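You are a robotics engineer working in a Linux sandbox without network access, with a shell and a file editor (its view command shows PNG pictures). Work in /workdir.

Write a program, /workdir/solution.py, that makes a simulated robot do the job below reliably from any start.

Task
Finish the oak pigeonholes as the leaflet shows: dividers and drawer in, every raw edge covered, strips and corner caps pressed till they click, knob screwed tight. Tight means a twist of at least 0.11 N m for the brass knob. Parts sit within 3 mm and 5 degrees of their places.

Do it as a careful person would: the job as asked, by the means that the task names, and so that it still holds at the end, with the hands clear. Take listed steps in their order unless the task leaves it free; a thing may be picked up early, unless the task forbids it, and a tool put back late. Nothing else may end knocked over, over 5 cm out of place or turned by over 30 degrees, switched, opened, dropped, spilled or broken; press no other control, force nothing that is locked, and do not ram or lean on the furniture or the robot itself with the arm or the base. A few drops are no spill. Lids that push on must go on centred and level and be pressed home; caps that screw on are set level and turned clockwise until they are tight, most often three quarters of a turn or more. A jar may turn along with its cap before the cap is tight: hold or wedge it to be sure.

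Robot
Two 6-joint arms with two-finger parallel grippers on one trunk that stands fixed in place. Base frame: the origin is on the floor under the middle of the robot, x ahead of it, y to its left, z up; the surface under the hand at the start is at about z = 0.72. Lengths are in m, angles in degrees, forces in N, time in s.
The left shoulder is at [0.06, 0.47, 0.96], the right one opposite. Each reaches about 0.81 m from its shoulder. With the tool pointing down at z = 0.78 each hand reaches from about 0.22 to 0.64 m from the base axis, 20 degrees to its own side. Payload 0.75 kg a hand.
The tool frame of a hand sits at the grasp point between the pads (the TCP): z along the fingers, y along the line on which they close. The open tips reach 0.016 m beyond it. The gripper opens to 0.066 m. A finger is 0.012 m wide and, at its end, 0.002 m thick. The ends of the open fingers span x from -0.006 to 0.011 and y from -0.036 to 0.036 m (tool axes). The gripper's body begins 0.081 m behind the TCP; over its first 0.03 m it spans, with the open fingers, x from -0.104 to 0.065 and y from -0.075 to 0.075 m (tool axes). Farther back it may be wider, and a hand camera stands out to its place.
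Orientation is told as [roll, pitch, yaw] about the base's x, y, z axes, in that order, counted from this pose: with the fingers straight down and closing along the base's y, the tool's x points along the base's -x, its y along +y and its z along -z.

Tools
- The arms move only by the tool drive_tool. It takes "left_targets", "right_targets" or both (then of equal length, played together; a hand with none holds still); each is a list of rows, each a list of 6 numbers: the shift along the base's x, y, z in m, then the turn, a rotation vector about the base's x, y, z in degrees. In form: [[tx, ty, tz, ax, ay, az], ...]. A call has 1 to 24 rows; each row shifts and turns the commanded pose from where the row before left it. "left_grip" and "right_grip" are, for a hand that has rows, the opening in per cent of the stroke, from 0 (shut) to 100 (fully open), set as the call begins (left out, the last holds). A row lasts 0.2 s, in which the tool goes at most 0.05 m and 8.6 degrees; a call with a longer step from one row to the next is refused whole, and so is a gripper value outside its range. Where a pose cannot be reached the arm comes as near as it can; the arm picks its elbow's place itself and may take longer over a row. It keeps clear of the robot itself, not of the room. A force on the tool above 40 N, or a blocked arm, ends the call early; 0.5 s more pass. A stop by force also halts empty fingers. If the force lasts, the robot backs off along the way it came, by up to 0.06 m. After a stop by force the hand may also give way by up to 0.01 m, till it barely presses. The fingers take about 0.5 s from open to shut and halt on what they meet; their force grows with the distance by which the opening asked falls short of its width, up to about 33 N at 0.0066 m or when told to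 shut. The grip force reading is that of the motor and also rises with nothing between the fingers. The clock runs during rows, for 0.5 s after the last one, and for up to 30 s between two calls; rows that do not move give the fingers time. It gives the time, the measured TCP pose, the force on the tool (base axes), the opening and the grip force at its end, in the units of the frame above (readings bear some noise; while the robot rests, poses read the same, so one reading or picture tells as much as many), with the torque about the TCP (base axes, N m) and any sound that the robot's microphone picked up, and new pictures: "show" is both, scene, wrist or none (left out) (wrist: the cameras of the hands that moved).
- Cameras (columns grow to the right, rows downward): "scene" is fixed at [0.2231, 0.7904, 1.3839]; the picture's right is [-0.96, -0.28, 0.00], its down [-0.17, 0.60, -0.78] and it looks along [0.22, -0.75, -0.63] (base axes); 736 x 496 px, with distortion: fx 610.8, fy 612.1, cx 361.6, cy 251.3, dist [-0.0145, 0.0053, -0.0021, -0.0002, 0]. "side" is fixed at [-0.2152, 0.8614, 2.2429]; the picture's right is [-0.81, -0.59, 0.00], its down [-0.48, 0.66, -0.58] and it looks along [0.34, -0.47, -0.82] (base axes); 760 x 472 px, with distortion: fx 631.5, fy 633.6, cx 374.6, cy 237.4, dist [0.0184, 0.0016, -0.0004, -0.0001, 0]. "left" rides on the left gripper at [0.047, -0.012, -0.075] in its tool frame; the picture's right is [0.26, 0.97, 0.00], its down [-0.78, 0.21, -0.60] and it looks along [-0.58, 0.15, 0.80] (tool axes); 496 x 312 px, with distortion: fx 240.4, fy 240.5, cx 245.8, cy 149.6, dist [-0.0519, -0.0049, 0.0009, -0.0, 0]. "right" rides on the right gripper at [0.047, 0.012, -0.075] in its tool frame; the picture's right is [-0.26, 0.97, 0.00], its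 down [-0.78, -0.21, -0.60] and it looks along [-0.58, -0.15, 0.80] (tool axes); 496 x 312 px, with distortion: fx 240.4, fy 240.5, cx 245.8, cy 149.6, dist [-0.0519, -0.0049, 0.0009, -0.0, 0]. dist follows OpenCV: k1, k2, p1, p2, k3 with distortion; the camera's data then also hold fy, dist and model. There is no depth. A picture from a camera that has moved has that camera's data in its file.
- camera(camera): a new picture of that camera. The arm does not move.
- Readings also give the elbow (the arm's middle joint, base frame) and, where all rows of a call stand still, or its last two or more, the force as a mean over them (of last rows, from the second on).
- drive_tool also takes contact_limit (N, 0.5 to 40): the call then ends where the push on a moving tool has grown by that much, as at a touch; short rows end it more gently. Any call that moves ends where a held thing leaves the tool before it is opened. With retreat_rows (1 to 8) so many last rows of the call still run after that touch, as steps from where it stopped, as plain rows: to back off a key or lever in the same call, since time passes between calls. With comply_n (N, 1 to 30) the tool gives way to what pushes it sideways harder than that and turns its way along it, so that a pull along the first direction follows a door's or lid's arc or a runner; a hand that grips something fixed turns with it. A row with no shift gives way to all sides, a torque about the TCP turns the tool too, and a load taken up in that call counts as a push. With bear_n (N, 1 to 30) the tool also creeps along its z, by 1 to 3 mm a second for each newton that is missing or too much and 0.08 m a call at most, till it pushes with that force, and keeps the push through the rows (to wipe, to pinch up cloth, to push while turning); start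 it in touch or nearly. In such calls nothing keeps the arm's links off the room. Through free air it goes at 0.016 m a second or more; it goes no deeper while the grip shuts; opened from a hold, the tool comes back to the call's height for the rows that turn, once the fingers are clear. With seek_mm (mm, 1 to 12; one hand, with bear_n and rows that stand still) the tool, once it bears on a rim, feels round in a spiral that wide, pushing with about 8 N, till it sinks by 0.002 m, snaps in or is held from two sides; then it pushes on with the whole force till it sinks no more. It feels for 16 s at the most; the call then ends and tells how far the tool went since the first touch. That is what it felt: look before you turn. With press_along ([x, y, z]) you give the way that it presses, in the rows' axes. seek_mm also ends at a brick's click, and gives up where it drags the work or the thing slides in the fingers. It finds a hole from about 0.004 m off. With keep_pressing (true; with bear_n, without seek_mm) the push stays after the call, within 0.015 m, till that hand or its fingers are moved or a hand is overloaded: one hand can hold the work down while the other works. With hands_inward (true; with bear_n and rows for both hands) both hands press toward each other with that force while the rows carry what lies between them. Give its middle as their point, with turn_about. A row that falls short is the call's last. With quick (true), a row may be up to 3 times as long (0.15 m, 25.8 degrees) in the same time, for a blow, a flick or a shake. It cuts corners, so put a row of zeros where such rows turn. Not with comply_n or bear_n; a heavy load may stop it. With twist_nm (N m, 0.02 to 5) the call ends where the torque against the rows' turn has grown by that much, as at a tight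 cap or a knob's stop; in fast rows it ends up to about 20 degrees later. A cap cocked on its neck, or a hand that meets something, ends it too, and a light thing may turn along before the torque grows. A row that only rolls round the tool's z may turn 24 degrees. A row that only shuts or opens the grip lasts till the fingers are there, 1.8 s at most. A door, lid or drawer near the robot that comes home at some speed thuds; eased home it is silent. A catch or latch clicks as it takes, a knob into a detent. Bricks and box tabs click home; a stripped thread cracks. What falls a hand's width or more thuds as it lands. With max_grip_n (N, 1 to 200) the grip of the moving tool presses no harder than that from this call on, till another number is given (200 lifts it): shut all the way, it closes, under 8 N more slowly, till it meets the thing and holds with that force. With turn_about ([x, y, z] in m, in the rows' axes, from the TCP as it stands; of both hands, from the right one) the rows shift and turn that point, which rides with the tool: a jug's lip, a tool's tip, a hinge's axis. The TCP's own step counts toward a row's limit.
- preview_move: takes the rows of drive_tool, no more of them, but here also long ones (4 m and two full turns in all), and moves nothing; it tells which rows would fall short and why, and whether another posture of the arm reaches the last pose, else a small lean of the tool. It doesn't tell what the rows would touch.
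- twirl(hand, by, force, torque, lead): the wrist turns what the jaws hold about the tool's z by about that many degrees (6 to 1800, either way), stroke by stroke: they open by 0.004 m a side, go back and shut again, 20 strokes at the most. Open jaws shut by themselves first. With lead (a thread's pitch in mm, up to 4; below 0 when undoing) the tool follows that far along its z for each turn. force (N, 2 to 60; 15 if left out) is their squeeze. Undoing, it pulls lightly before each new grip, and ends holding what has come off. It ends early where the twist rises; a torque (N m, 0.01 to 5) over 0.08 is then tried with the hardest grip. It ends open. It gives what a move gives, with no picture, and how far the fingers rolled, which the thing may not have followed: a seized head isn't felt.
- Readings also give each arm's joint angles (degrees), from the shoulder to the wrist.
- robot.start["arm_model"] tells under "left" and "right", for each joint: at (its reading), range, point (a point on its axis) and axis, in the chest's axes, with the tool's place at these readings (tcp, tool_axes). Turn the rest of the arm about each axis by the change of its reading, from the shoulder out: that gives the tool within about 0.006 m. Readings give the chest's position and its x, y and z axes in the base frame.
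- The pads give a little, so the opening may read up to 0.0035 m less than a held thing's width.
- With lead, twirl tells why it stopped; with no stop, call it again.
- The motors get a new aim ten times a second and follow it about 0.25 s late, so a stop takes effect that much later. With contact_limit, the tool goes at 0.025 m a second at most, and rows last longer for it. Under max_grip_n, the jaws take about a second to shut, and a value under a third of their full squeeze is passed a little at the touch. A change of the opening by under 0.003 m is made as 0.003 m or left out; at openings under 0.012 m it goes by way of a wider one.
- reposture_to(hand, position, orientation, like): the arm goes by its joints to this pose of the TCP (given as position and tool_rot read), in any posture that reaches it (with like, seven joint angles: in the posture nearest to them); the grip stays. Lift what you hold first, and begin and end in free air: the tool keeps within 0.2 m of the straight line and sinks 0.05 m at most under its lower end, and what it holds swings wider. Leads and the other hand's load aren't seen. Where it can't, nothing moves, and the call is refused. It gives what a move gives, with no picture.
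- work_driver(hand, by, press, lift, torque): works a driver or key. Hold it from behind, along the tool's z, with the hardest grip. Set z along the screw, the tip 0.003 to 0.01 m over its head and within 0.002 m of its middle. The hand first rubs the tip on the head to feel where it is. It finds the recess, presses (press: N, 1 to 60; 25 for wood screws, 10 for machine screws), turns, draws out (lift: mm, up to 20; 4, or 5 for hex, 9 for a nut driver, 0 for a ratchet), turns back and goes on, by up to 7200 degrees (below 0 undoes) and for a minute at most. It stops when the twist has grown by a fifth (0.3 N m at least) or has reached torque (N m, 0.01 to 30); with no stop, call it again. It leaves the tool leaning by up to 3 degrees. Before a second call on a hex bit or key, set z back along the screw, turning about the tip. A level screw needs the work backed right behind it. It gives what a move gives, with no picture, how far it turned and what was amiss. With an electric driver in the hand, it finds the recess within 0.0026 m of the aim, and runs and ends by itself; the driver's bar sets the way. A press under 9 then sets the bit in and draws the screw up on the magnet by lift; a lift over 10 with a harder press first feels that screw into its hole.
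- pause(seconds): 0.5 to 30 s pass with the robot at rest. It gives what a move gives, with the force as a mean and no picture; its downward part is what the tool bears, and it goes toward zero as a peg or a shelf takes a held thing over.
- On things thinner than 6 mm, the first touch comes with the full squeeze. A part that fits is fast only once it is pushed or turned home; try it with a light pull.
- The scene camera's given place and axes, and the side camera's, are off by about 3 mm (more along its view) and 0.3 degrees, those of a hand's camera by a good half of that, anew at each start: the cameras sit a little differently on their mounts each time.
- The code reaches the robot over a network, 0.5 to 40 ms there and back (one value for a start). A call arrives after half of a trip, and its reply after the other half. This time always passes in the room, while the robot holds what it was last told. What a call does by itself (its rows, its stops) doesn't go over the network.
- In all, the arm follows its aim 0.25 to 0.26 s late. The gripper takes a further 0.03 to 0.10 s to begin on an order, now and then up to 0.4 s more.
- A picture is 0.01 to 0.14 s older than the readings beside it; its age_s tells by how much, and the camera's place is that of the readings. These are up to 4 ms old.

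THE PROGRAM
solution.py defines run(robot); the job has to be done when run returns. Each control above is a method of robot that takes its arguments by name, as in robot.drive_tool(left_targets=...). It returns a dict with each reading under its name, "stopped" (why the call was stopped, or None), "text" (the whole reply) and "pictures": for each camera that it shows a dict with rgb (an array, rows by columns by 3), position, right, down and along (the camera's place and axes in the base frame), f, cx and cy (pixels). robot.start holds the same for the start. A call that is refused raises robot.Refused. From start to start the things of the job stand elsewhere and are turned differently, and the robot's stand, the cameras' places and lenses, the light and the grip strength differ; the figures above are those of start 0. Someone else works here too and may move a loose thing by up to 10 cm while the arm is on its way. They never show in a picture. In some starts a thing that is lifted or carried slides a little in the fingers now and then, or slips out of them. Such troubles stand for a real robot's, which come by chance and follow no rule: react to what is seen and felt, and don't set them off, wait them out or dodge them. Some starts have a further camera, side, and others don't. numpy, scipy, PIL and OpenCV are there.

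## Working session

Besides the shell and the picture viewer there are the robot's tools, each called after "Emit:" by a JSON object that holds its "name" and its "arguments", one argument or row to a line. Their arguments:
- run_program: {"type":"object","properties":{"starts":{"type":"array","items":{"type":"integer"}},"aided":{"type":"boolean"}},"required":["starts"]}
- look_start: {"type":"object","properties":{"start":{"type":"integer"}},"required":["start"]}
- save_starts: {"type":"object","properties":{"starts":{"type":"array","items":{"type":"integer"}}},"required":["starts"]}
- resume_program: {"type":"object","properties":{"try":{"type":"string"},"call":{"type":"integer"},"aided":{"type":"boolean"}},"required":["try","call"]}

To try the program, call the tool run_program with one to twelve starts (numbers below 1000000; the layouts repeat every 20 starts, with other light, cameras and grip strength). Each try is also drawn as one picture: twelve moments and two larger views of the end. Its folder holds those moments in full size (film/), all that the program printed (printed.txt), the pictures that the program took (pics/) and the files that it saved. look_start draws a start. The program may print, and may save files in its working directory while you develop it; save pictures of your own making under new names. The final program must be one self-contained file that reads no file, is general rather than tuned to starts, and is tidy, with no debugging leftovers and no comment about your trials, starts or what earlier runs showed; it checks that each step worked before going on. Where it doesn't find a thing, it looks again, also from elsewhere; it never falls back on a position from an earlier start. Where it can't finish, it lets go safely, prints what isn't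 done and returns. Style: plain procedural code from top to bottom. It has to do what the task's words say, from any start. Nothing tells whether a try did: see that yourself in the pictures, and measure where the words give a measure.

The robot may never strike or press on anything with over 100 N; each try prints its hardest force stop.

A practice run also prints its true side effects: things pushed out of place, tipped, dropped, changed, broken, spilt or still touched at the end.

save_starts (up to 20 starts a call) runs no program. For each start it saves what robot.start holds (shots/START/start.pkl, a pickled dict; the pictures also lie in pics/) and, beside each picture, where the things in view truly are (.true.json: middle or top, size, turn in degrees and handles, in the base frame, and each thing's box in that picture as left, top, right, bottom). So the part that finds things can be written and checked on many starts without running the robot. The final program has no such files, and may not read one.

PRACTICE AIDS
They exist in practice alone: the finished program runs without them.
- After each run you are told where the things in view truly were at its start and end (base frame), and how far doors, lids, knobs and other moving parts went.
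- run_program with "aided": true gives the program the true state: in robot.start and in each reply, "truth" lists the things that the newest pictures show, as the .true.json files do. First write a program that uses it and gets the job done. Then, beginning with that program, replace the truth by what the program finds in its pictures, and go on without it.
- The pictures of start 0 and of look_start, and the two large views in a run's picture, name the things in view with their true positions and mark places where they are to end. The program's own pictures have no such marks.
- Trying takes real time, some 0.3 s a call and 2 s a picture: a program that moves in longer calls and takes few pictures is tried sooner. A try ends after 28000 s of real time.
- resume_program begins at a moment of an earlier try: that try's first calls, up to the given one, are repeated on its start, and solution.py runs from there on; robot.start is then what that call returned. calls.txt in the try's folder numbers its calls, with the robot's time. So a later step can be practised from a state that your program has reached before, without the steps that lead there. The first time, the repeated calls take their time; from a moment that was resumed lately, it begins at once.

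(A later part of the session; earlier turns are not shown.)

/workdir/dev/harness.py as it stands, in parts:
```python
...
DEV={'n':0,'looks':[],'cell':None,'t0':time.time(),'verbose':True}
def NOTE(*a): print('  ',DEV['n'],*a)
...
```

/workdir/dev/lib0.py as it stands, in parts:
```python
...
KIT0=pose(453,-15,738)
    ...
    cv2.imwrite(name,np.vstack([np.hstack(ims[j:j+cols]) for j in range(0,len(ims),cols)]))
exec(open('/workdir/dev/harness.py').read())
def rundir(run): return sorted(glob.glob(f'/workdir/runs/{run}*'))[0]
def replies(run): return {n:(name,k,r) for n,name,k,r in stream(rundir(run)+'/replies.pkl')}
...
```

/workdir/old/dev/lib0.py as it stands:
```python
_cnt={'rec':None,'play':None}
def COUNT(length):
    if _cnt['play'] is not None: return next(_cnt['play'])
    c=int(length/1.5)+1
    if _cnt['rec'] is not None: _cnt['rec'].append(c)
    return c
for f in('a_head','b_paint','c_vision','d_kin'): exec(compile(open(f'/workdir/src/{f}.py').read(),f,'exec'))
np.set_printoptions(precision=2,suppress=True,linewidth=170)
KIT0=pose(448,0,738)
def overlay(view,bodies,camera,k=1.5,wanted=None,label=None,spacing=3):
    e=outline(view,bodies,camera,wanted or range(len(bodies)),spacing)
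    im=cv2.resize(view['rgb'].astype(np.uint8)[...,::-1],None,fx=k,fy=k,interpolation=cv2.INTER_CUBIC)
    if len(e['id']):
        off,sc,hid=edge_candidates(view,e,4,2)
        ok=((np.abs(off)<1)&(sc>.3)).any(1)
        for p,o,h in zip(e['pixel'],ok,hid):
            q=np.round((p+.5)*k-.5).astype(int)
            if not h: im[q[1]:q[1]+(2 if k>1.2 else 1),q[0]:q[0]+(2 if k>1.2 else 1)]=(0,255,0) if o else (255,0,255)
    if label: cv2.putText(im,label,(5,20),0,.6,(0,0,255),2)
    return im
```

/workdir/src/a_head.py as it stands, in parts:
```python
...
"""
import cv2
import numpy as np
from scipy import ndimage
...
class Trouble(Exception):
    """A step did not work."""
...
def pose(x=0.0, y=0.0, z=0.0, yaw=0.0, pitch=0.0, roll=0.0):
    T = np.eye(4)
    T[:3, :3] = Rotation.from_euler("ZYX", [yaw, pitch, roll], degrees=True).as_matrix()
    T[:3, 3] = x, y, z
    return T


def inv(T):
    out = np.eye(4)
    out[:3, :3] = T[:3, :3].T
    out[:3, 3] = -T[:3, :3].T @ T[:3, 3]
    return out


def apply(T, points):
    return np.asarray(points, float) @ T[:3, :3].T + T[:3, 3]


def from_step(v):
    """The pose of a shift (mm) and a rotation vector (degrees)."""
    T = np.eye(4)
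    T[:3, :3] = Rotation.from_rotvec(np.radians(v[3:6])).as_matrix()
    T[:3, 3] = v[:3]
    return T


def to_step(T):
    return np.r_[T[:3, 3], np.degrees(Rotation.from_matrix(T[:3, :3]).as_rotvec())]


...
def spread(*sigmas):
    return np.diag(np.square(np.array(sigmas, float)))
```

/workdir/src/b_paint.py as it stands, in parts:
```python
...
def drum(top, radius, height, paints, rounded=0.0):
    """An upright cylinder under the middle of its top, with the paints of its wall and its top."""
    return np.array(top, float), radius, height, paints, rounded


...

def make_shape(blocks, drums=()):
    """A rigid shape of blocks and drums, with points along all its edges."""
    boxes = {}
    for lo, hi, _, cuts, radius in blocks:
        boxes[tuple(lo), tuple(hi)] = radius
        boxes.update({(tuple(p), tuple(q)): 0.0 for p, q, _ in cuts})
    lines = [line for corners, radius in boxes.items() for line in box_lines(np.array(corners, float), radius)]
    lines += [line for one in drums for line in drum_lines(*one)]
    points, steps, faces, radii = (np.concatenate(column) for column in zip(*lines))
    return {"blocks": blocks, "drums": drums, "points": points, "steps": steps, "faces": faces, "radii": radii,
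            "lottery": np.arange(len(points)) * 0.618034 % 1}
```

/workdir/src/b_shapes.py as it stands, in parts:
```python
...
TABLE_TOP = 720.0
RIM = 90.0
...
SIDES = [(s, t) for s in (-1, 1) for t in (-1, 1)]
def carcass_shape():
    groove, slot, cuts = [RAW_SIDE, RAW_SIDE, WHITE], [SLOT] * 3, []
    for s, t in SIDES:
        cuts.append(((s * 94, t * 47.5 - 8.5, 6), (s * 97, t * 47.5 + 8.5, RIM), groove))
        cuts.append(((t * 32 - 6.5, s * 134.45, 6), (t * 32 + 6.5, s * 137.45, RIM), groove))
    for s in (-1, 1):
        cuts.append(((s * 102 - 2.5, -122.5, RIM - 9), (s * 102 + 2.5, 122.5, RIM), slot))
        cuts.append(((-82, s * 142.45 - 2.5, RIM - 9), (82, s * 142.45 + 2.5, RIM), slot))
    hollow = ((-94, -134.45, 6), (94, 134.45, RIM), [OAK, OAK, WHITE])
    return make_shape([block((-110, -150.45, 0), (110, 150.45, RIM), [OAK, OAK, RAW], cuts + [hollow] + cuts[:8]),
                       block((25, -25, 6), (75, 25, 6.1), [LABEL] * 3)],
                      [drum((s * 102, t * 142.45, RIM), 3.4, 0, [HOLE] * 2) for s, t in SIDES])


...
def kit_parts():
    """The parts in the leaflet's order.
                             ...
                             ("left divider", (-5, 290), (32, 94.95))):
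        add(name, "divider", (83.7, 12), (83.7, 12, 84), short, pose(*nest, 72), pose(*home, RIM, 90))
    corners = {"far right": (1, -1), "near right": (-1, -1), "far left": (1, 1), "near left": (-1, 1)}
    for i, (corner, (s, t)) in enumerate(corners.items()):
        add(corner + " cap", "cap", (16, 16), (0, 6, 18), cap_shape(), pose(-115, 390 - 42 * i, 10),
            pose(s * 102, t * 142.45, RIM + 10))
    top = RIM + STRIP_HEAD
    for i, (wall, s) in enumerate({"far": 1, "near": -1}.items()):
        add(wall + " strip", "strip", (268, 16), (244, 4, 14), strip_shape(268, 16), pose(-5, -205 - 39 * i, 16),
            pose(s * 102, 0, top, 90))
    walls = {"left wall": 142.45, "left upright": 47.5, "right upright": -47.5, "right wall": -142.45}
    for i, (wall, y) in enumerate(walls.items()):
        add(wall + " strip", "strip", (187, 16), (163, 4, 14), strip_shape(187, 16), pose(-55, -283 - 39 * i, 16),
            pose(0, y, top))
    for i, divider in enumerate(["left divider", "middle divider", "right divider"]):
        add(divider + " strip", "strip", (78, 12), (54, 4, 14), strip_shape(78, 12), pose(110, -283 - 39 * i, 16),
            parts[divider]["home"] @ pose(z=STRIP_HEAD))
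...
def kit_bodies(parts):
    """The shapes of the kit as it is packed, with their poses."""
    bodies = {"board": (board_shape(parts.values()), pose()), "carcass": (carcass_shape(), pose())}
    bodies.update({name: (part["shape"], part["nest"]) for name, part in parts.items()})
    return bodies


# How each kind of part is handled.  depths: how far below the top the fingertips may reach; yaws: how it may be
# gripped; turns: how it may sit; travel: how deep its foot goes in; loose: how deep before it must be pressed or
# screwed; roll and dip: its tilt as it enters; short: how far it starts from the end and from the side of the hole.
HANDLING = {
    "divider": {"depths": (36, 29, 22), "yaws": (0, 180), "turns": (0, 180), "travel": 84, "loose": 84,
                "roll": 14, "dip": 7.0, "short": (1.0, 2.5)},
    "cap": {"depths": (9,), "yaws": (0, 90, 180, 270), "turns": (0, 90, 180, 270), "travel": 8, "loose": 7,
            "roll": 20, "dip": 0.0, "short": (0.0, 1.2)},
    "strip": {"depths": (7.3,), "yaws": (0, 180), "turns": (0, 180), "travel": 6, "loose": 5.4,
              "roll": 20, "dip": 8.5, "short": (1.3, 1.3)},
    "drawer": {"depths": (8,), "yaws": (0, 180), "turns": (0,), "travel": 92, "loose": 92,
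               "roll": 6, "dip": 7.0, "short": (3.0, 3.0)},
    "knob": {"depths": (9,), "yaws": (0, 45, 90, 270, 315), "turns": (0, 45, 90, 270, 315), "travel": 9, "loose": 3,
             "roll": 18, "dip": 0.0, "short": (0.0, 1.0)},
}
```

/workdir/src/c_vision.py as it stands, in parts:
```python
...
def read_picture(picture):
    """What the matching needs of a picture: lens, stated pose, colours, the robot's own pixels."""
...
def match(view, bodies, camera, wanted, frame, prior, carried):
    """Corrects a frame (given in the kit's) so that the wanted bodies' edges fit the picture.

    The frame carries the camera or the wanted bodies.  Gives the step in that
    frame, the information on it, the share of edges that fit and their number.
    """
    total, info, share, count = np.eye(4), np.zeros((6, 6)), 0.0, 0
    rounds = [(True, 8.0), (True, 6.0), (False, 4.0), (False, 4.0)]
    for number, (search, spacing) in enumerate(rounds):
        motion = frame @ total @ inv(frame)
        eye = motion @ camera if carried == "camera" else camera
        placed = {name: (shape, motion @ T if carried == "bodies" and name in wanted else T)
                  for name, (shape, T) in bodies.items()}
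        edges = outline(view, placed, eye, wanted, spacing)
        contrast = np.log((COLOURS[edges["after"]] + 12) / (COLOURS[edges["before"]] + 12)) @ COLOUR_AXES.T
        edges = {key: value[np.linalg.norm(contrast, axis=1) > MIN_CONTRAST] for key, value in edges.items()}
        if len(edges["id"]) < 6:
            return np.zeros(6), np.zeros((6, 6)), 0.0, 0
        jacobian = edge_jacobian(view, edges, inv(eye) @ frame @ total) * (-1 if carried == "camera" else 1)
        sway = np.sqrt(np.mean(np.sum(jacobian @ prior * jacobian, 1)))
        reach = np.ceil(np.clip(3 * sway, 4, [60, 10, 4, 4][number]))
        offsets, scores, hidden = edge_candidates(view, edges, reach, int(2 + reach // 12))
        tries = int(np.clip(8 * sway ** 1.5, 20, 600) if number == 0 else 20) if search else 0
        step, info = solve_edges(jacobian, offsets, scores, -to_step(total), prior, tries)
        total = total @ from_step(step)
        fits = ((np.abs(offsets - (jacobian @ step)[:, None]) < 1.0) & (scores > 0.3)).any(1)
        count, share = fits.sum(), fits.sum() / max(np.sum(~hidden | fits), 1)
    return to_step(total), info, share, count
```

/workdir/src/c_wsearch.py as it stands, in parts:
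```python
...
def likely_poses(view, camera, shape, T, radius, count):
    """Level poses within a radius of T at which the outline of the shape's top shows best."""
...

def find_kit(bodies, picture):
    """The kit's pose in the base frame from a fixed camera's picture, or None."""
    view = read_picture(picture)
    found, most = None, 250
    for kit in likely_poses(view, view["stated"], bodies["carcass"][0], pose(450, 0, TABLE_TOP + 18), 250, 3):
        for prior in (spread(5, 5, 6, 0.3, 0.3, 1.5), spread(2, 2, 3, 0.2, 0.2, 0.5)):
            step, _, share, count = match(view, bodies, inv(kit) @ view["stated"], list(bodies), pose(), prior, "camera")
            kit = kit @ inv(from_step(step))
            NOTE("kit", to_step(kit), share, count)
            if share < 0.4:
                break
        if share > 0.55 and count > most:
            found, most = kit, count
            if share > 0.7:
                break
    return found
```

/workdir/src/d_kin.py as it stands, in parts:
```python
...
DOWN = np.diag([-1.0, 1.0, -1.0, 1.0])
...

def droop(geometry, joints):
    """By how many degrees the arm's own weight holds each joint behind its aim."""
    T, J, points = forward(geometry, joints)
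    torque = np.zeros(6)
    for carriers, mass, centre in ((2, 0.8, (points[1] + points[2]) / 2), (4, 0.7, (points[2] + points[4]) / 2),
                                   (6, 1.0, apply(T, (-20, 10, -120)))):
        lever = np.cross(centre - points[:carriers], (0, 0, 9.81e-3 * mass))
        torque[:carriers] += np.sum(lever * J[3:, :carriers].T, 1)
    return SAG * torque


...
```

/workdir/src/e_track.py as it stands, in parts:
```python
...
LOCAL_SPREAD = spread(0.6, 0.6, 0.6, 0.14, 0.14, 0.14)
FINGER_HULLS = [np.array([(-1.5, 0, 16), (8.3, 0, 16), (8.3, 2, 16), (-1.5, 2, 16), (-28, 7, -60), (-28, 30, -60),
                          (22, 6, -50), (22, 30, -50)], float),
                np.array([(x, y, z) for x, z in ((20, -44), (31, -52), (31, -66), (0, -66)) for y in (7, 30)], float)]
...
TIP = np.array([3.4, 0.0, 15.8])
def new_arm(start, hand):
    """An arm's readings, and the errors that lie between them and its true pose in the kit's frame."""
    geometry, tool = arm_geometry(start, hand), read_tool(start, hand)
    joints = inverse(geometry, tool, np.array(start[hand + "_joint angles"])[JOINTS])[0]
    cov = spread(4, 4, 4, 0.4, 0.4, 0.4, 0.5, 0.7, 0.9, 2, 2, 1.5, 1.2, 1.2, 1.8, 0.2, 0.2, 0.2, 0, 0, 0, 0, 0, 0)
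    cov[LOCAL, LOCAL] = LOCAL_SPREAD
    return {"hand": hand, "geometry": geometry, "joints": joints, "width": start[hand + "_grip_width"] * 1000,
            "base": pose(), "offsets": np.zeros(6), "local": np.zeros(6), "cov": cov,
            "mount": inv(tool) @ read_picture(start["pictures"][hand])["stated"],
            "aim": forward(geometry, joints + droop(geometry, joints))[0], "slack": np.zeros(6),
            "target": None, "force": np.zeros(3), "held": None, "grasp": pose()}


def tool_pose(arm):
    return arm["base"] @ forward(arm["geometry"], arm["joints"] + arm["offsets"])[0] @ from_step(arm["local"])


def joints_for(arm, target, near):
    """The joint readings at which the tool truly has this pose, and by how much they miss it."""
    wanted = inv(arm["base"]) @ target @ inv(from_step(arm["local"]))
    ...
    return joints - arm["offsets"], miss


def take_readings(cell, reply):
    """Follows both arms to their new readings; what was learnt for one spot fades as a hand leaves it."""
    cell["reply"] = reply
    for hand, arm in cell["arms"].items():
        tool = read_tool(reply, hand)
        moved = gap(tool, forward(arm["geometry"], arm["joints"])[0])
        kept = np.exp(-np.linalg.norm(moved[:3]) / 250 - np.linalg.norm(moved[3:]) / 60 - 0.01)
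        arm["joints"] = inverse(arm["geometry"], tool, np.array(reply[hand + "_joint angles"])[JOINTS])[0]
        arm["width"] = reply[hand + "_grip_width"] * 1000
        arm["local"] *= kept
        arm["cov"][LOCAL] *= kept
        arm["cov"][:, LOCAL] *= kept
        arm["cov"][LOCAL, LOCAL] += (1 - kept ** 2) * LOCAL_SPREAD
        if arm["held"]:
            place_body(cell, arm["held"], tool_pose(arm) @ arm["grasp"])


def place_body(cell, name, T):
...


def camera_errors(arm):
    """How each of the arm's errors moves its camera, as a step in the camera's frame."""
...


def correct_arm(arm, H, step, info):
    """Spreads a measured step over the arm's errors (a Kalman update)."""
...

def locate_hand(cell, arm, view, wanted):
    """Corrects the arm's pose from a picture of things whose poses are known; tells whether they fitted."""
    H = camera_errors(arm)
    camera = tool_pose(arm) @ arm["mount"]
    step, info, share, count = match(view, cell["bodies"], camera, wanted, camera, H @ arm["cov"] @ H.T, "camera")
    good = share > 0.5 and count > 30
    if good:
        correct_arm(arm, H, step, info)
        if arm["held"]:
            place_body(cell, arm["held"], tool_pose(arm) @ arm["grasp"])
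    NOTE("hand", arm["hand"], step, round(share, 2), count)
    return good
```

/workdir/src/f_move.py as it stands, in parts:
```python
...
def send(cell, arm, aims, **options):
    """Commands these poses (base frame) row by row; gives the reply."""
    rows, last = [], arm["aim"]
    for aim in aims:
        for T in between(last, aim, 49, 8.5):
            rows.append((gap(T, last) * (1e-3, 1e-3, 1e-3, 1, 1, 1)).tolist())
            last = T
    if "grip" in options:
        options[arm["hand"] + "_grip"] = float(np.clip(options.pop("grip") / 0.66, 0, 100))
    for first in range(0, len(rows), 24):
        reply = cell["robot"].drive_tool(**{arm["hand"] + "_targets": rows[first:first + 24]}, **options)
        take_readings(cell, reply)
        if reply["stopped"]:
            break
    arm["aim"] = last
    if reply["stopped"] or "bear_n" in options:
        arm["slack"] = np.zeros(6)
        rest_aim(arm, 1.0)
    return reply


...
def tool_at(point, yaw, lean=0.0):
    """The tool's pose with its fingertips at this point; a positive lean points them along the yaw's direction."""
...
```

View /workdir/tmp/m.png

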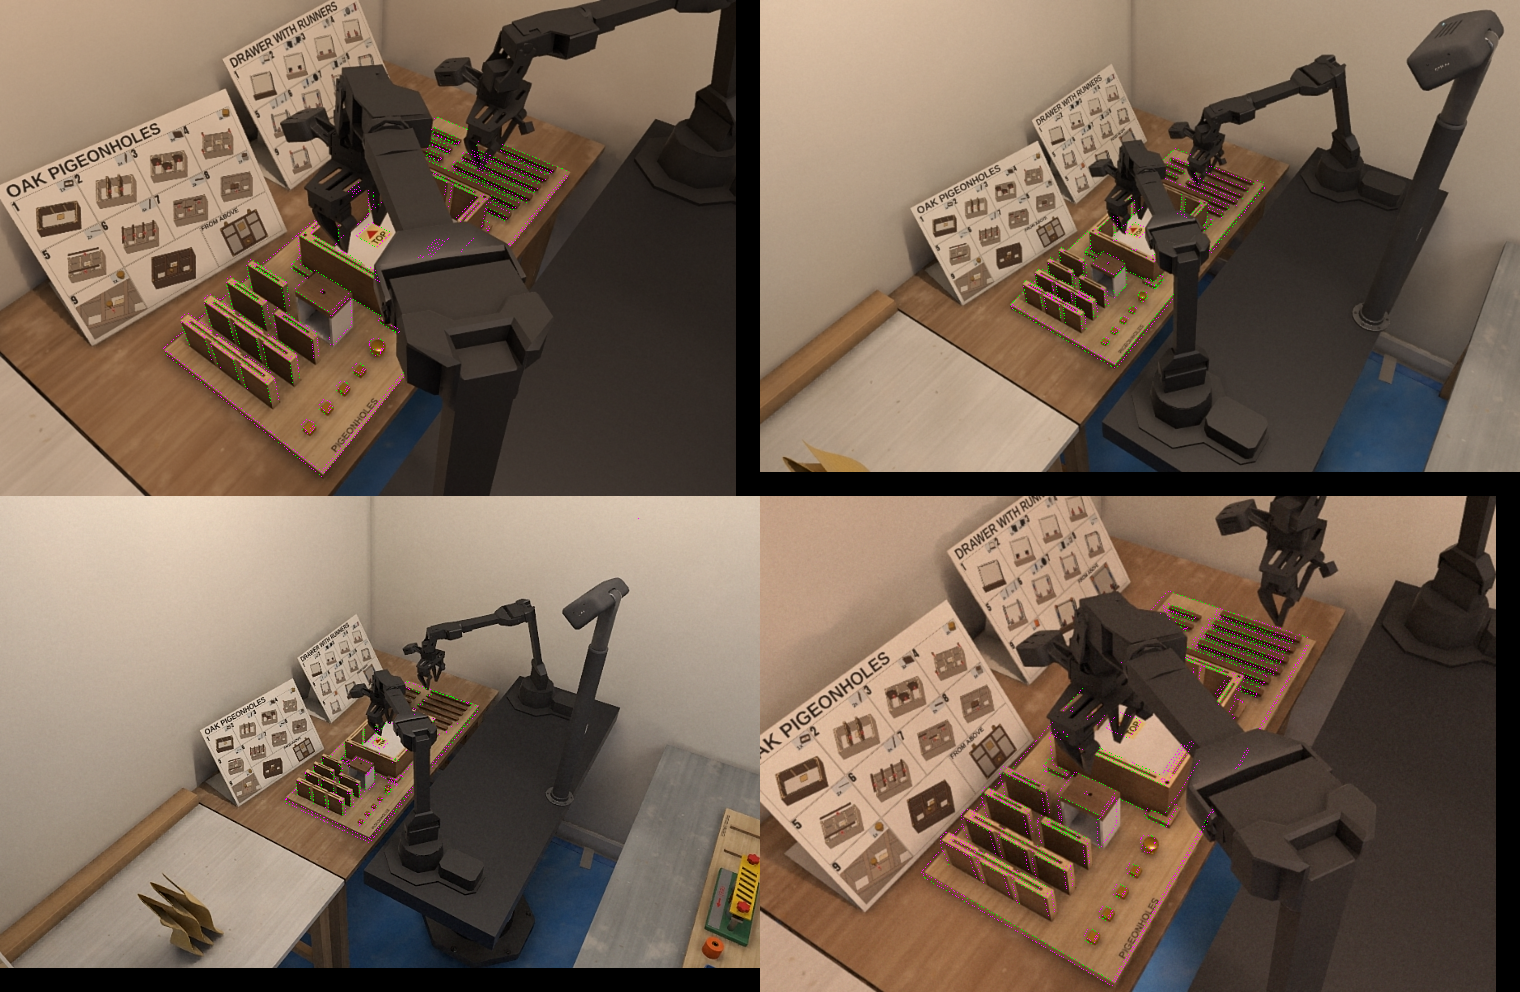

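```bash
cd /workdir && cat runs/*/printed.txt | grep '^  \* ' | sed 's/^  \* [0-9]* //' | sed 's/[0-9.-]\+/N/g' | sort | uniq -c | sort -rn | cut -c1-420 | head -30; python3 - <<'E'
import sys; sys.path.insert(0,'/workdir/dev')
from lib0 import *
R=replies('014'); 
for n,(name,k,r) in R.items():
    if 'snap' in r['text']: print(r['text']); print([k for k in r]); break
E
tail -c 1500 runs/002_start0/printed.txt
```

```text
      7 drive_tool ['left hand out of reach, approached as far as the arm can: row N (row N: the arm would meet the other arm; short by N m and N degrees)']
      6 twirl ['fingers rolled: N', 'strokes: N']
      6 drive_tool ['left hand out of reach, approached as far as the arm can: row N (row N: joint N at its end (N is at the shoulder); short by N m and N degrees)']
      2 drive_tool ['the left tool went since the first touch: [N, N, N]']
      2 drive_tool ['heard: snap']
      1 drive_tool ['the left tool went since the first touch: [N, N, N]', 'stopped in row N (left hand): it sank and bears again, or is held from two sides; the commanded pose is now the measured one']
      1 drive_tool ["stopped in row N (right hand): the force on the tool changed by as much as was asked; the commanded pose now lies on the row's line, as far along as the tool got"]
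      1 drive_tool ["stopped in row N (left hand): the force on the tool changed by as much as was asked; the commanded pose now lies on the row's line, as far along as the tool got"]
clock: 67.9
left_position: [0.3537, 0.1313, 0.8459]
left_tool_rot: [1.3, -8.5, -1.0]
left_force: [5.1, -2.9, 7.0]
left_ft_torque: [0.03, -0.15, 0.02]
left_grip_width: 0.0144
left_grasp_force: 29.1
left_joint angles: [52.4, 25.0, 0.0, 97.9, -9.3, 53.1, 56.7]
left_elbow: [0.1699, 0.3271, 1.207]
right_position: [0.2803, -0.0378, 0.8948]
right_tool_rot: [-2.8, -31.0, 72.9]
right_force: [1.0, 2.2, -0.9]
right_ft_torque: [0.02, -0.01, 0.0]
right_grip_width: 0.0659
right_grasp_force: 0.1
right_joint angles: [61.8, 14.8, 0.0, 109.4, 7.0, 25.0, -16.0]
right_elbow: [0.1243, -0.3521, 1.235]
left joints allow a turn about the tool's z of: [230.0, -110.0]
chest position: [0.0001, -0.0001, 0.9601]
chest axes: [[1.0, 0.0, -0.0001], [0.0, 1.0, 0.0001], [0.0001, -0.0001, 1.0]]
heard: snap
['stopped', 'text', 'clock', 'left_position', 'left_tool_rot', 'left_force', 'left_ft_torque', 'left_grip_width', 'left_grasp_force', 'left_joint angles', 'left_elbow', 'right_position', 'right_tool_rot', 'right_force', 'right_ft_torque', 'right_grip_width', 'right_grasp_force', 'right_joint angles', 'right_elbow', "left joints allow a turn about the tool's z of", 'chest position', 'chest axes', 'heard', 'pictures']
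 93.8, 50.5] None 23.8
left [0.35 0.13 0.87] [0, 0, 0] -> [0.3364, 0.1481, 0.875] [0.5, 0.3, 0.1] [3.3, -4.7, -1.3] [49.4, 21.0, 0.0, 97.6, -0.1, 62.0, 49.4] None 26.0
left [0.54 0.13 0.87] [0, 0, 0] -> [0.5252, 0.1483, 0.876] [0.1, 0.4, 0.2] [-8.2, 5.9, -0.8] [34.6, 50.2, 0.0, 45.6, 0.1, 84.6, 34.8] None 28.3
left [0.44 0.21 0.88] [0, 0, 0] -> [0.4256, 0.2253, 0.8851] [0.3, 0.7, -0.1] [5.8, -3.4, -0.7] [33.8, 22.9, 0.0, 92.5, 0.2, 65.4, 33.6] None 30.2
left [0.338 0.21  0.8  ] [0, 0, 0] -> [0.3257, 0.2302, 0.811] [0.1, 0.3, 0.2] [3.3, -2.9, -2.5] [42.0, 18.3, 0.0, 117.7, 0.2, 44.4, 42.0] None 32.1
left [0.338 0.333 0.78 ] [0, 0, 0] -> [0.3238, 0.3484, 0.7925] [-0.3, 0.2, -0.1] [3.3, -3.1, -2.1] [24.5, 12.3, 0.0, 133.5, 0.7, 34.3, 23.8] None 34.1
left [0.338 0.333 0.88 ] [0, 0, 0] -> [0.3189, 0.3504, 0.8881] [-0.1, 0.9, -0.2] [0.0, 0.3, -2.8] [24.4, -2.9, 0.0, 128.6, 0.6, 55.2, 23.8] None 35.8
left [0.5   0.375 0.86 ] [0, 0, 0] -> [0.4843, 0.3918, 0.8718] [-0.5, 0.4, 0.1] [-5.0, 0.1, -0.9] [10.2, 22.3, 0.0, 96.2, 0.7, 61.8, 9.8] None 37.9
left [0.558 0.275 0.86 ] [0, 0, 0] -> [0.5424, 0.2932, 0.8676] [-0.4, 0.6, 0.0] [-6.0, 2.9, 0.0] [19.9, 37.6, 0.0, 70.6, 0.6, 72.2, 19.7] None 39.6
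left [0.55 0.3  0.98] [0, -25, 0] -> [0.5394, 0.3201, 0.9816] [-0.3, -23.7, 0.0] [5.9, -3.0, 0.3] [20.4, 14.8, 0.0, 88.7, -9.6, 54.5, 24.3] None 41.5
left [0.33 0.3  1.  ] [0, 0, 0] -> [0.3218, 0.3183, 1.0119] [-0.5, 0.0, 0.2] [4.6, -1.6, 2.6] [29.8, -10.0, 0.0, 110.4, 0.4, 79.4, 29.9] None 44.1
```

```bash
cd /workdir && python3 - <<'E'
import re
def sub(f,a,b,n=1):
    s=open(f).read(); assert a in s,(f,a); open(f,'w').write(s.replace(a,b))
sub('src/c_vision.py',"frame, the information on it, the share of edges that fit and their number.","frame, the information on it, and how many edge points fit and are in view.")
sub('src/c_vision.py',"    total, info, share, count = np.eye(4), np.zeros((6, 6)), 0.0, 0\n","    total = np.eye(4)\n")
sub('src/c_vision.py',"return np.zeros(6), np.zeros((6, 6)), 0.0, 0","return np.zeros(6), np.zeros((6, 6)), 0, 0")
sub('src/c_vision.py',"""        fits = ((np.abs(offsets - (jacobian @ step)[:, None]) < 1.0) & (scores > 0.3)).any(1)
        count, share = fits.sum(), fits.sum() / max(np.sum(~hidden | fits), 1)
    return to_step(total), info, share, count
""","""    fits = ((np.abs(offsets - (jacobian @ step)[:, None]) < 1.0) & (scores > 0.3)).any(1)
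    return to_step(total), info, int(fits.sum()), int(np.sum(~hidden | fits))
""")
s=open('src/c_wsearch.py').read()
s=s[:s.index('def find_kit')]+'''def find_kit(bodies, picture):
    """The kit's pose in the base frame from a fixed camera's picture, or None."""
    view = read_picture(picture)
    found, most = None, 250
    for kit in likely_poses(view, view["stated"], bodies["carcass"][0], pose(450, 0, TABLE_TOP + 18), 250, 5):
        for prior in (spread(5, 5, 6, 0.3, 0.3, 1.5), spread(2, 2, 3, 0.2, 0.2, 0.5)):
            camera = inv(kit) @ view["stated"]
            step, _, fitted, shown = match(view, bodies, camera, list(bodies), pose(), prior, "camera")
            kit = kit @ inv(from_step(step))
            NOTE("kit", to_step(kit), fitted, shown)
            if fitted < 0.4 * shown:
                break
        if fitted > max(most, 0.55 * shown):
            found, most = kit, fitted
            if fitted > 0.7 * shown:
                break
    return found


def fit_body(bodies, view, camera, name, T, prior):
    """The pose near T at which a body fits the picture best, and how many of its edge points fit and are in view."""
    step, _, fitted, shown = match(view, {**bodies, name: (bodies[name][0], T)}, camera, [name], T, prior, "bodies")
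    return T @ from_step(step), fitted, shown
'''
open('src/c_wsearch.py','w').write(s)
sub('src/b_paint.py','''def make_shape(blocks, drums=()):
    """A rigid shape of blocks and drums, with points along all its edges."""
''','''def make_shape(blocks, drums=(), solids=None):
    """A rigid shape of blocks and drums, with points along all its edges and the boxes that a hand must avoid."""
    if solids is None:
        solids = [one[:2] for one in blocks] + [(top - (r, r, h), top + (r, r, 0)) for top, r, h, _, _ in drums if h]
''')
sub('src/b_paint.py','''"lottery": np.arange(len(points)) * 0.618034 % 1}''','''"lottery": np.arange(len(points)) * 0.618034 % 1, "solids": [np.sort(box, 0) for box in solids]}''')
sub('src/b_shapes.py','''    hollow = ((-94, -134.45, 6), (94, 134.45, RIM), [OAK, OAK, WHITE])
''','''    hollow = ((-94, -134.45, 6), (94, 134.45, RIM), [OAK, OAK, WHITE])
    walls = [((s * x, s * y, 0), (s * 110, s * 150.45, RIM)) for s in (-1, 1) for x, y in ((94, -150), (-110, 134.45))]
''')
sub('src/b_shapes.py','''[drum((s * 102, t * 142.45, RIM), 3.4, 0, [HOLE] * 2) for s, t in SIDES])''','''[drum((s * 102, t * 142.45, RIM), 3.4, 0, [HOLE] * 2) for s, t in SIDES], walls)''')
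sub('src/b_shapes.py','pose(-5, -205 - 39 * i, 16)','pose(-5, -244 + 39 * i, 16)')
s=open('src/b_shapes.py').read()
s=s[:s.index('# How each kind of part')]+'''# How each kind of part is handled.  depths: how far below the top the fingertips may reach; yaws: how it may be
# gripped; turns: how it may sit; travel: how deep its foot goes in; loose: how far of that it is simply lowered;
# roll, dip and bite: how it is tilted as it enters and how deep its leading corner goes; short: how far from the
# end and from the side of the hole that corner starts.
HANDLING = {
    "divider": {"depths": (36, 29, 22), "yaws": (0, 180), "turns": (0, 180), "travel": 84, "loose": 84,
                "roll": 14, "dip": 7.0, "bite": 3.0, "short": (1.0, 2.5)},
    "cap": {"depths": (8,), "yaws": (0, 90, 180, 270), "turns": (0, 90, 180, 270), "travel": 8, "loose": 7,
            "roll": 20, "dip": 0.0, "bite": 1.5, "short": (0.0, 1.4)},
    "strip": {"depths": (7,), "yaws": (0, 180), "turns": (0, 180), "travel": 6, "loose": 5.4,
              "roll": 20, "dip": 8.5, "bite": 1.5, "short": (1.5, 1.4)},
    "drawer": {"depths": (8,), "yaws": (0, 180), "turns": (0,), "travel": 92, "loose": 82,
               "roll": 6, "dip": 7.0, "bite": 3.0, "short": (3.0, 3.0)},
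    "knob": {"depths": (9,), "yaws": (0, 45, 315), "turns": (0, 45, 90, 270, 315), "travel": 9, "loose": 3,
             "roll": 18, "dip": 0.0, "bite": 1.2, "short": (0.0, 1.0)},
}
'''
open('src/b_shapes.py','w').write(s)
sub('src/a_head.py','import cv2\n','from itertools import product\n\nimport cv2\n')
sub('src/e_track.py','cov = spread(4, 4, 4, 0.4','cov = spread(6, 6, 6, 0.4')
sub('src/e_track.py','''"held": None, "grasp": pose()}''','''"held": None, "grasp": pose(), "grasped": pose(), "play": None}''')
sub('src/e_track.py','''    cell["reply"] = reply
''','''    cell["reply"] = reply
    cell["heard"] += str(reply.get("heard") or "")
''')
s=open('src/e_track.py').read()
s=s[:s.index('def locate_hand')]+'''def locate_hand(cell, arm, view, wanted):
    """Corrects the arm's pose from a picture of things whose poses are known; tells whether they fitted."""
    H = camera_errors(arm)
    camera = tool_pose(arm) @ arm["mount"]
    step, info, fitted, shown = match(view, cell["bodies"], camera, wanted, camera, H @ arm["cov"] @ H.T, "camera")
    good = fitted > max(30, 0.45 * shown)
    if good:
        correct_arm(arm, H, step, info)
    NOTE("hand", arm["hand"], step, fitted, shown, "" if good else "BAD")
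    return good


def locate_held(cell, arm, view):
    """Corrects where the held part sits in the fingers; tells whether it has slid."""
    tool, name = tool_pose(arm), arm["held"]
    place_body(cell, name, tool @ arm["grasped"])
    scene = view, cell["bodies"], tool @ arm["mount"], [name], tool @ pose(*TIP)
    step, _, fitted, shown = match(*scene, arm["play"], "bodies")
    far_step, _, far_fitted, far_shown = match(*scene, SLIDE, "bodies")
    slid = far_fitted > max(1.3 * fitted + 5, 0.5 * far_shown)
    NOTE("held", step, fitted, shown, "| far", far_step, far_fitted, far_shown, "SLID" if slid else "")
    if slid or fitted > 0.35 * shown:
        arm["grasp"] = pose(*TIP) @ from_step(far_step if slid else step) @ pose(*-TIP) @ arm["grasped"]
    if slid:
        arm["grasped"] = arm["grasp"]
    place_body(cell, name, tool @ arm["grasp"])
    return slid
'''
s=s.replace("FINGER_HULLS = [","SLIDE = spread(3, 0.3, 4, 1, 4, 1)\nFINGER_HULLS = [",1)
open('src/e_track.py','w').write(s)
sub('src/f_move.py','''    if reply["stopped"] or "bear_n" in options:
''','''    if reply["stopped"] or "out of reach" in reply["text"]:
''')
sub('src/d_kin.py','@ DOWN\n\n\n\ndef droop','@ DOWN\n\n\ndef droop')
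E
cat > src/g_plan.py <<'E'


# ---------------------------------------------------------------- planning how a part is carried

WRIST = np.array([0.0, 0.0, -200.0])
EASY_REACH, FULL_REACH = 555.0, 590.0
PALM = np.array([(x, s * y, z) for x, y, z in ((-20, 75, -81), (20, 75, -81), (-104, 25, -81), (62, 28, -68))
                 for s in (-1, 1)], float)
STAND = pose(-152, 0, 84, 90)
OPEN_TO_TAKE, OPEN_TO_LEAVE = 14.0, 9.0


def raised(T, height):
    return pose(z=height) @ T


def to_shoulder(arm, T):
    """The way from the wrist to the shoulder when the tool has this pose."""
    return apply(arm["base"], arm["geometry"]["points"][1]) - apply(T, WRIST)


def reaches(arm, T):
    joints, miss = joints_for(arm, T, np.array([40.0, 20.0, 80.0, 0.0, 70.0, 40.0]))
    joints[5] = (joints[5] + 180) % 360 - 180
    low, high = arm["geometry"]["range"].T
    return miss < 0.1 and joints[4] > 15 and np.all((joints > low + 15) & (joints < high - 15))


def hand_is_clear(bodies, T, width):
    """Whether the hand keeps off all bodies at this pose and opening."""
    hulls = [(hull + (0, min(width, 66) / 2, 0)) * (1, side, 1) for hull in FINGER_HULLS for side in (-1, 1)] + [PALM]
    points = np.concatenate([np.linspace(a, b, 20) for hull in hulls for i, a in enumerate(hull) for b in hull[:i]])
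    margin = np.clip(0.5 + 0.15 * (TIP[2] - points[:, 2]), 0.5, 4.0)
    for shape, place in bodies.values():
        local = apply(inv(place) @ T, points)
        for lo, hi in shape["solids"]:
            if np.any(np.linalg.norm(local - np.clip(local, lo, hi), axis=1) < margin):
                return False
    return True


def entry_pose(part, plan, x, y, z, dip=0.0, roll=0.0):
    """The part's pose with the leading corner of its foot this far from the corner of the hole's mouth.

    x and y count toward that corner; dip and roll are shares of the part's full tilt.
    """
    (sx, sy), (length, width, depth) = plan["lead"], part["foot"]
    corner = pose(yaw=plan["yaw"]) @ pose(sx * length / 2, sy * width / 2, -depth)
    pitch = dip * np.degrees(part["dip"] / part["size"][0])
    tilt = pose(sx * x, sy * y, z, 0, sx * pitch, -sy * roll * part["roll"])
    return raised(plan["seat"], part["travel"]) @ corner @ tilt @ inv(corner)


def plan_fits(cell, part, start, plan):
    """Whether the arm reaches all poses of a plan and the hand keeps clear in them."""
    arm, to_tool, width = cell["arms"][plan["hand"]], inv(plan["grasp"]), part["size"][1]
    others = {name: body for name, body in cell["bodies"].items() if name != part["name"]}
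    take, tilted = start @ to_tool, entry_pose(part, plan, 0, 0, -part["bite"], 1, 1) @ to_tool
    leave = entry_pose(part, plan, 0, 0, -part["loose"]) @ to_tool
    poses = [take, raised(take, 50), leave, raised(leave, part["loose"] + 10), raised(tilted, 25)]
    return (all(np.linalg.norm(to_shoulder(arm, T)) < FULL_REACH and reaches(arm, T) for T in poses)
            and hand_is_clear({**others, "part": (part["shape"], start)}, take, width + OPEN_TO_TAKE)
            and hand_is_clear(others, leave, width + OPEN_TO_LEAVE)
            and (part["kind"] not in ("cap", "strip") or hand_is_clear(others, raised(tilted, 1.5), width)))


def best_grip(cell, part, start, goal):
    """The easiest way for one hand to take a part from one pose to another, or None."""
    length, plans = part["size"][0], []
    bulk = length * part["size"][1] * part["foot"][2]
    alongs = np.linspace(-0.24, 0.24, 9) * length if part["kind"] in ("divider", "strip") else [0.0]
    for depth, yaw, lean, along in product(part["depths"], part["yaws"], range(0, 45, 5), alongs):
        to_tool = pose(yaw=yaw) @ tool_at((along, 0, 5 * np.sin(np.radians(lean)) - depth), 0, lean)
        effort = (lean / 30) ** 2 + (along / length / 0.18) ** 2 + (bulk * along / 1.5e6) ** 2
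        effort += (part["depths"][0] - depth) / 12
        for (hand, arm), turn in product(cell["arms"].items(), part["turns"]):
            seat = goal @ pose(yaw=turn)
            tools = start @ to_tool, raised(seat, part["travel"]) @ to_tool
            ways = [to_shoulder(arm, T) for T in tools]
            if max(map(np.linalg.norm, ways)) < FULL_REACH:
                strain = sum((max(np.linalg.norm(way) - EASY_REACH, 0) / 20) ** 2 for way in ways)
                twist = sum(np.arctan2(way @ T[:3, 1], way @ T[:3, 0]) ** 2 for way, T in zip(ways, tools)) / 5
                lead = np.where(ways[1] @ (seat @ pose(yaw=yaw))[:3, :2] > 0, 1, -1)
                plans.append({"cost": effort + strain + twist, "hand": hand, "grasp": inv(to_tool), "depth": depth,
                              "yaw": yaw, "seat": seat, "lead": lead, "final": goal is part["home"]})
                plans[-1]["dev"] = (hand, depth, yaw, lean, round(along), turn, [round(np.linalg.norm(w)) for w in ways])  # DEV
    plans.sort(key=lambda plan: plan["cost"])
    return next((plan for plan in plans if plan_fits(cell, part, start, plan)), None)


def resting_places(cell, part):
    """Where one hand can leave a part for the other: free-standing, or loose in a like part's empty place."""
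    if part["kind"] == "divider":
        return [STAND]
    return [other["home"] for name, other in cell["parts"].items()
            if name not in cell["fitted"] and other is not part and other["size"] == part["size"]]


def plan_carry(cell, part):
    """The next leg of a part's way home."""
    start = cell["bodies"][part["name"]][1]
    plans = [best_grip(cell, part, start, part["home"])]
    if not plans[0] or plans[0]["cost"] > 3.5:
        for place in resting_places(cell, part):
            first, second = best_grip(cell, part, start, place), best_grip(cell, part, place, part["home"])
            if first and second:
                plans.append({**first, "cost": first["cost"] + second["cost"] + 3})
    plans = [plan for plan in plans if plan]
    if not plans:
        raise Trouble(f"no hand can take the {part['name']} to its place")
    return min(plans, key=lambda plan: plan["cost"])
E
cat > tmp/p.py <<'E'
import sys; sys.path.insert(0,'/workdir/dev')
from lib0 import *
st=pickle.load(open('shots/3/start.pkl','rb'))
parts=kit_parts()
cell={'parts':parts,'bodies':kit_bodies(parts),'arms':{h:new_arm(st,h) for h in('left','right')},'fitted':[]}
for a in cell['arms'].values(): a['base']=inv(KIT0)
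for n,p in parts.items():
    for k in range(3):
        t=time.time(); plan=plan_carry(cell,p)
        print(f'{n:22s}',round(plan['cost'],2),plan['dev'],to_step(plan['seat'])[:3],plan['lead'],round(time.time()-t,1))
        place_body(cell,n,plan['seat'])
        if plan['final']: cell['fitted'].append(n); break
E
python3 tmp/p.py
```

```text
left upright           0.63 ('left', 36, 0, 20, 0, 0, [385, 557]) [ 0.  47.5 90. ] [-1  1] 0.1
right upright          3.42 ('left', 36, 0, 5, 0, 180, [452, 543]) [-152.    0.   84.] [-1 -1] 0.4
right upright          0.33 ('right', 36, 180, 10, 0, 180, [487, 558]) [  0.  -47.5  90. ] [-1 -1] 0.1
middle divider         0.74 ('left', 36, 0, 20, 0, 180, [470, 563]) [-32.   0.  90.] [-1 -1] 0.1
right divider          3.44 ('left', 36, 0, 5, 0, 180, [542, 543]) [-152.    0.   84.] [-1 -1] 0.3
right divider          0.32 ('right', 36, 180, 10, 0, 180, [487, 551]) [ 32.   -94.95  90.  ] [-1  1] 0.1
left divider           3.36 ('left', 22, 0, 5, -5, 180, [418, 582]) [32.   94.95 90.  ] [-1 -1] 1.8
far right cap          4.74 ('left', 8, 0, 0, 0, 270, [297, 462]) [-102.    142.45  100.  ] [-1 -1] 0.2
far right cap          1.63 ('right', 8, 180, 35, 0, 180, [561, 491]) [ 102.   -142.45  100.  ] [-1 -1] 0.0
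near right cap         4.85 ('left', 8, 0, 0, 0, 270, [313, 462]) [-102.    142.45  100.  ] [-1 -1] 0.2
near right cap         1.71 ('right', 8, 180, 35, 0, 270, [561, 353]) [-102.   -142.45  100.  ] [-1  1] 0.0
far left cap           0.76 ('left', 8, 0, 15, 0, 0, [288, 566]) [102.   142.45 100.  ] [-1  1] 0.0
near left cap          0.19 ('left', 8, 0, 0, 0, 270, [358, 462]) [-102.    142.45  100.  ] [-1 -1] 0.0
far strip              7.27 ('right', 7, 0, 40, -48, 0, [296, 566]) [102.   0.  98.] [-1  1] 0.2
near strip             0.13 ('right', 7, 0, 0, 0, 0, [464, 550]) [-102.    0.   98.] [-1  1] 0.1
left wall strip        6.04 ('right', 7, 0, 35, -11, 0, [270, 569]) [ 0.  47.5 98. ] [-1 -1] 0.3
left wall strip        0.59 ('left', 7, 0, 15, 0, 0, [560, 490]) [  0.   142.45  98.  ] [-1  1] 0.1
left upright strip     2.41 ('right', 7, 0, 35, -11, 0, [247, 569]) [ 0.  47.5 98. ] [-1 -1] 0.1
right upright strip    0.27 ('right', 7, 0, 10, 0, 0, [318, 550]) [  0.  -47.5  98. ] [-1 -1] 0.1
right wall strip       0.09 ('right', 7, 0, 0, 0, 0, [346, 513]) [   0.   -142.45   98.  ] [-1 -1] 0.1
left divider strip     4.06 ('right', 7, 0, 10, 0, 0, [499, 562]) [-32.   0.  98.] [-1  1] 0.2
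left divider strip     0.71 ('left', 7, 180, 20, 0, 0, [555, 538]) [32.   94.95 98.  ] [-1 -1] 0.1
middle divider strip   0.33 ('right', 7, 0, 10, 0, 0, [487, 562]) [-32.   0.  98.] [-1  1] 0.1
right divider strip    0.19 ('right', 7, 0, 5, 0, 0, [497, 555]) [ 32.   -94.95  98.  ] [-1  1] 0.1
drawer                 0.62 ('left', 8, 0, 20, 0, 0, [412, 553]) [-66.   0.  98.] [-1 -1] 0.0
knob                   0.26 ('left', 9, 315, 15, 0, 0, [335, 544]) [-66.    0.  119.5] [-1  1] 0.0
```

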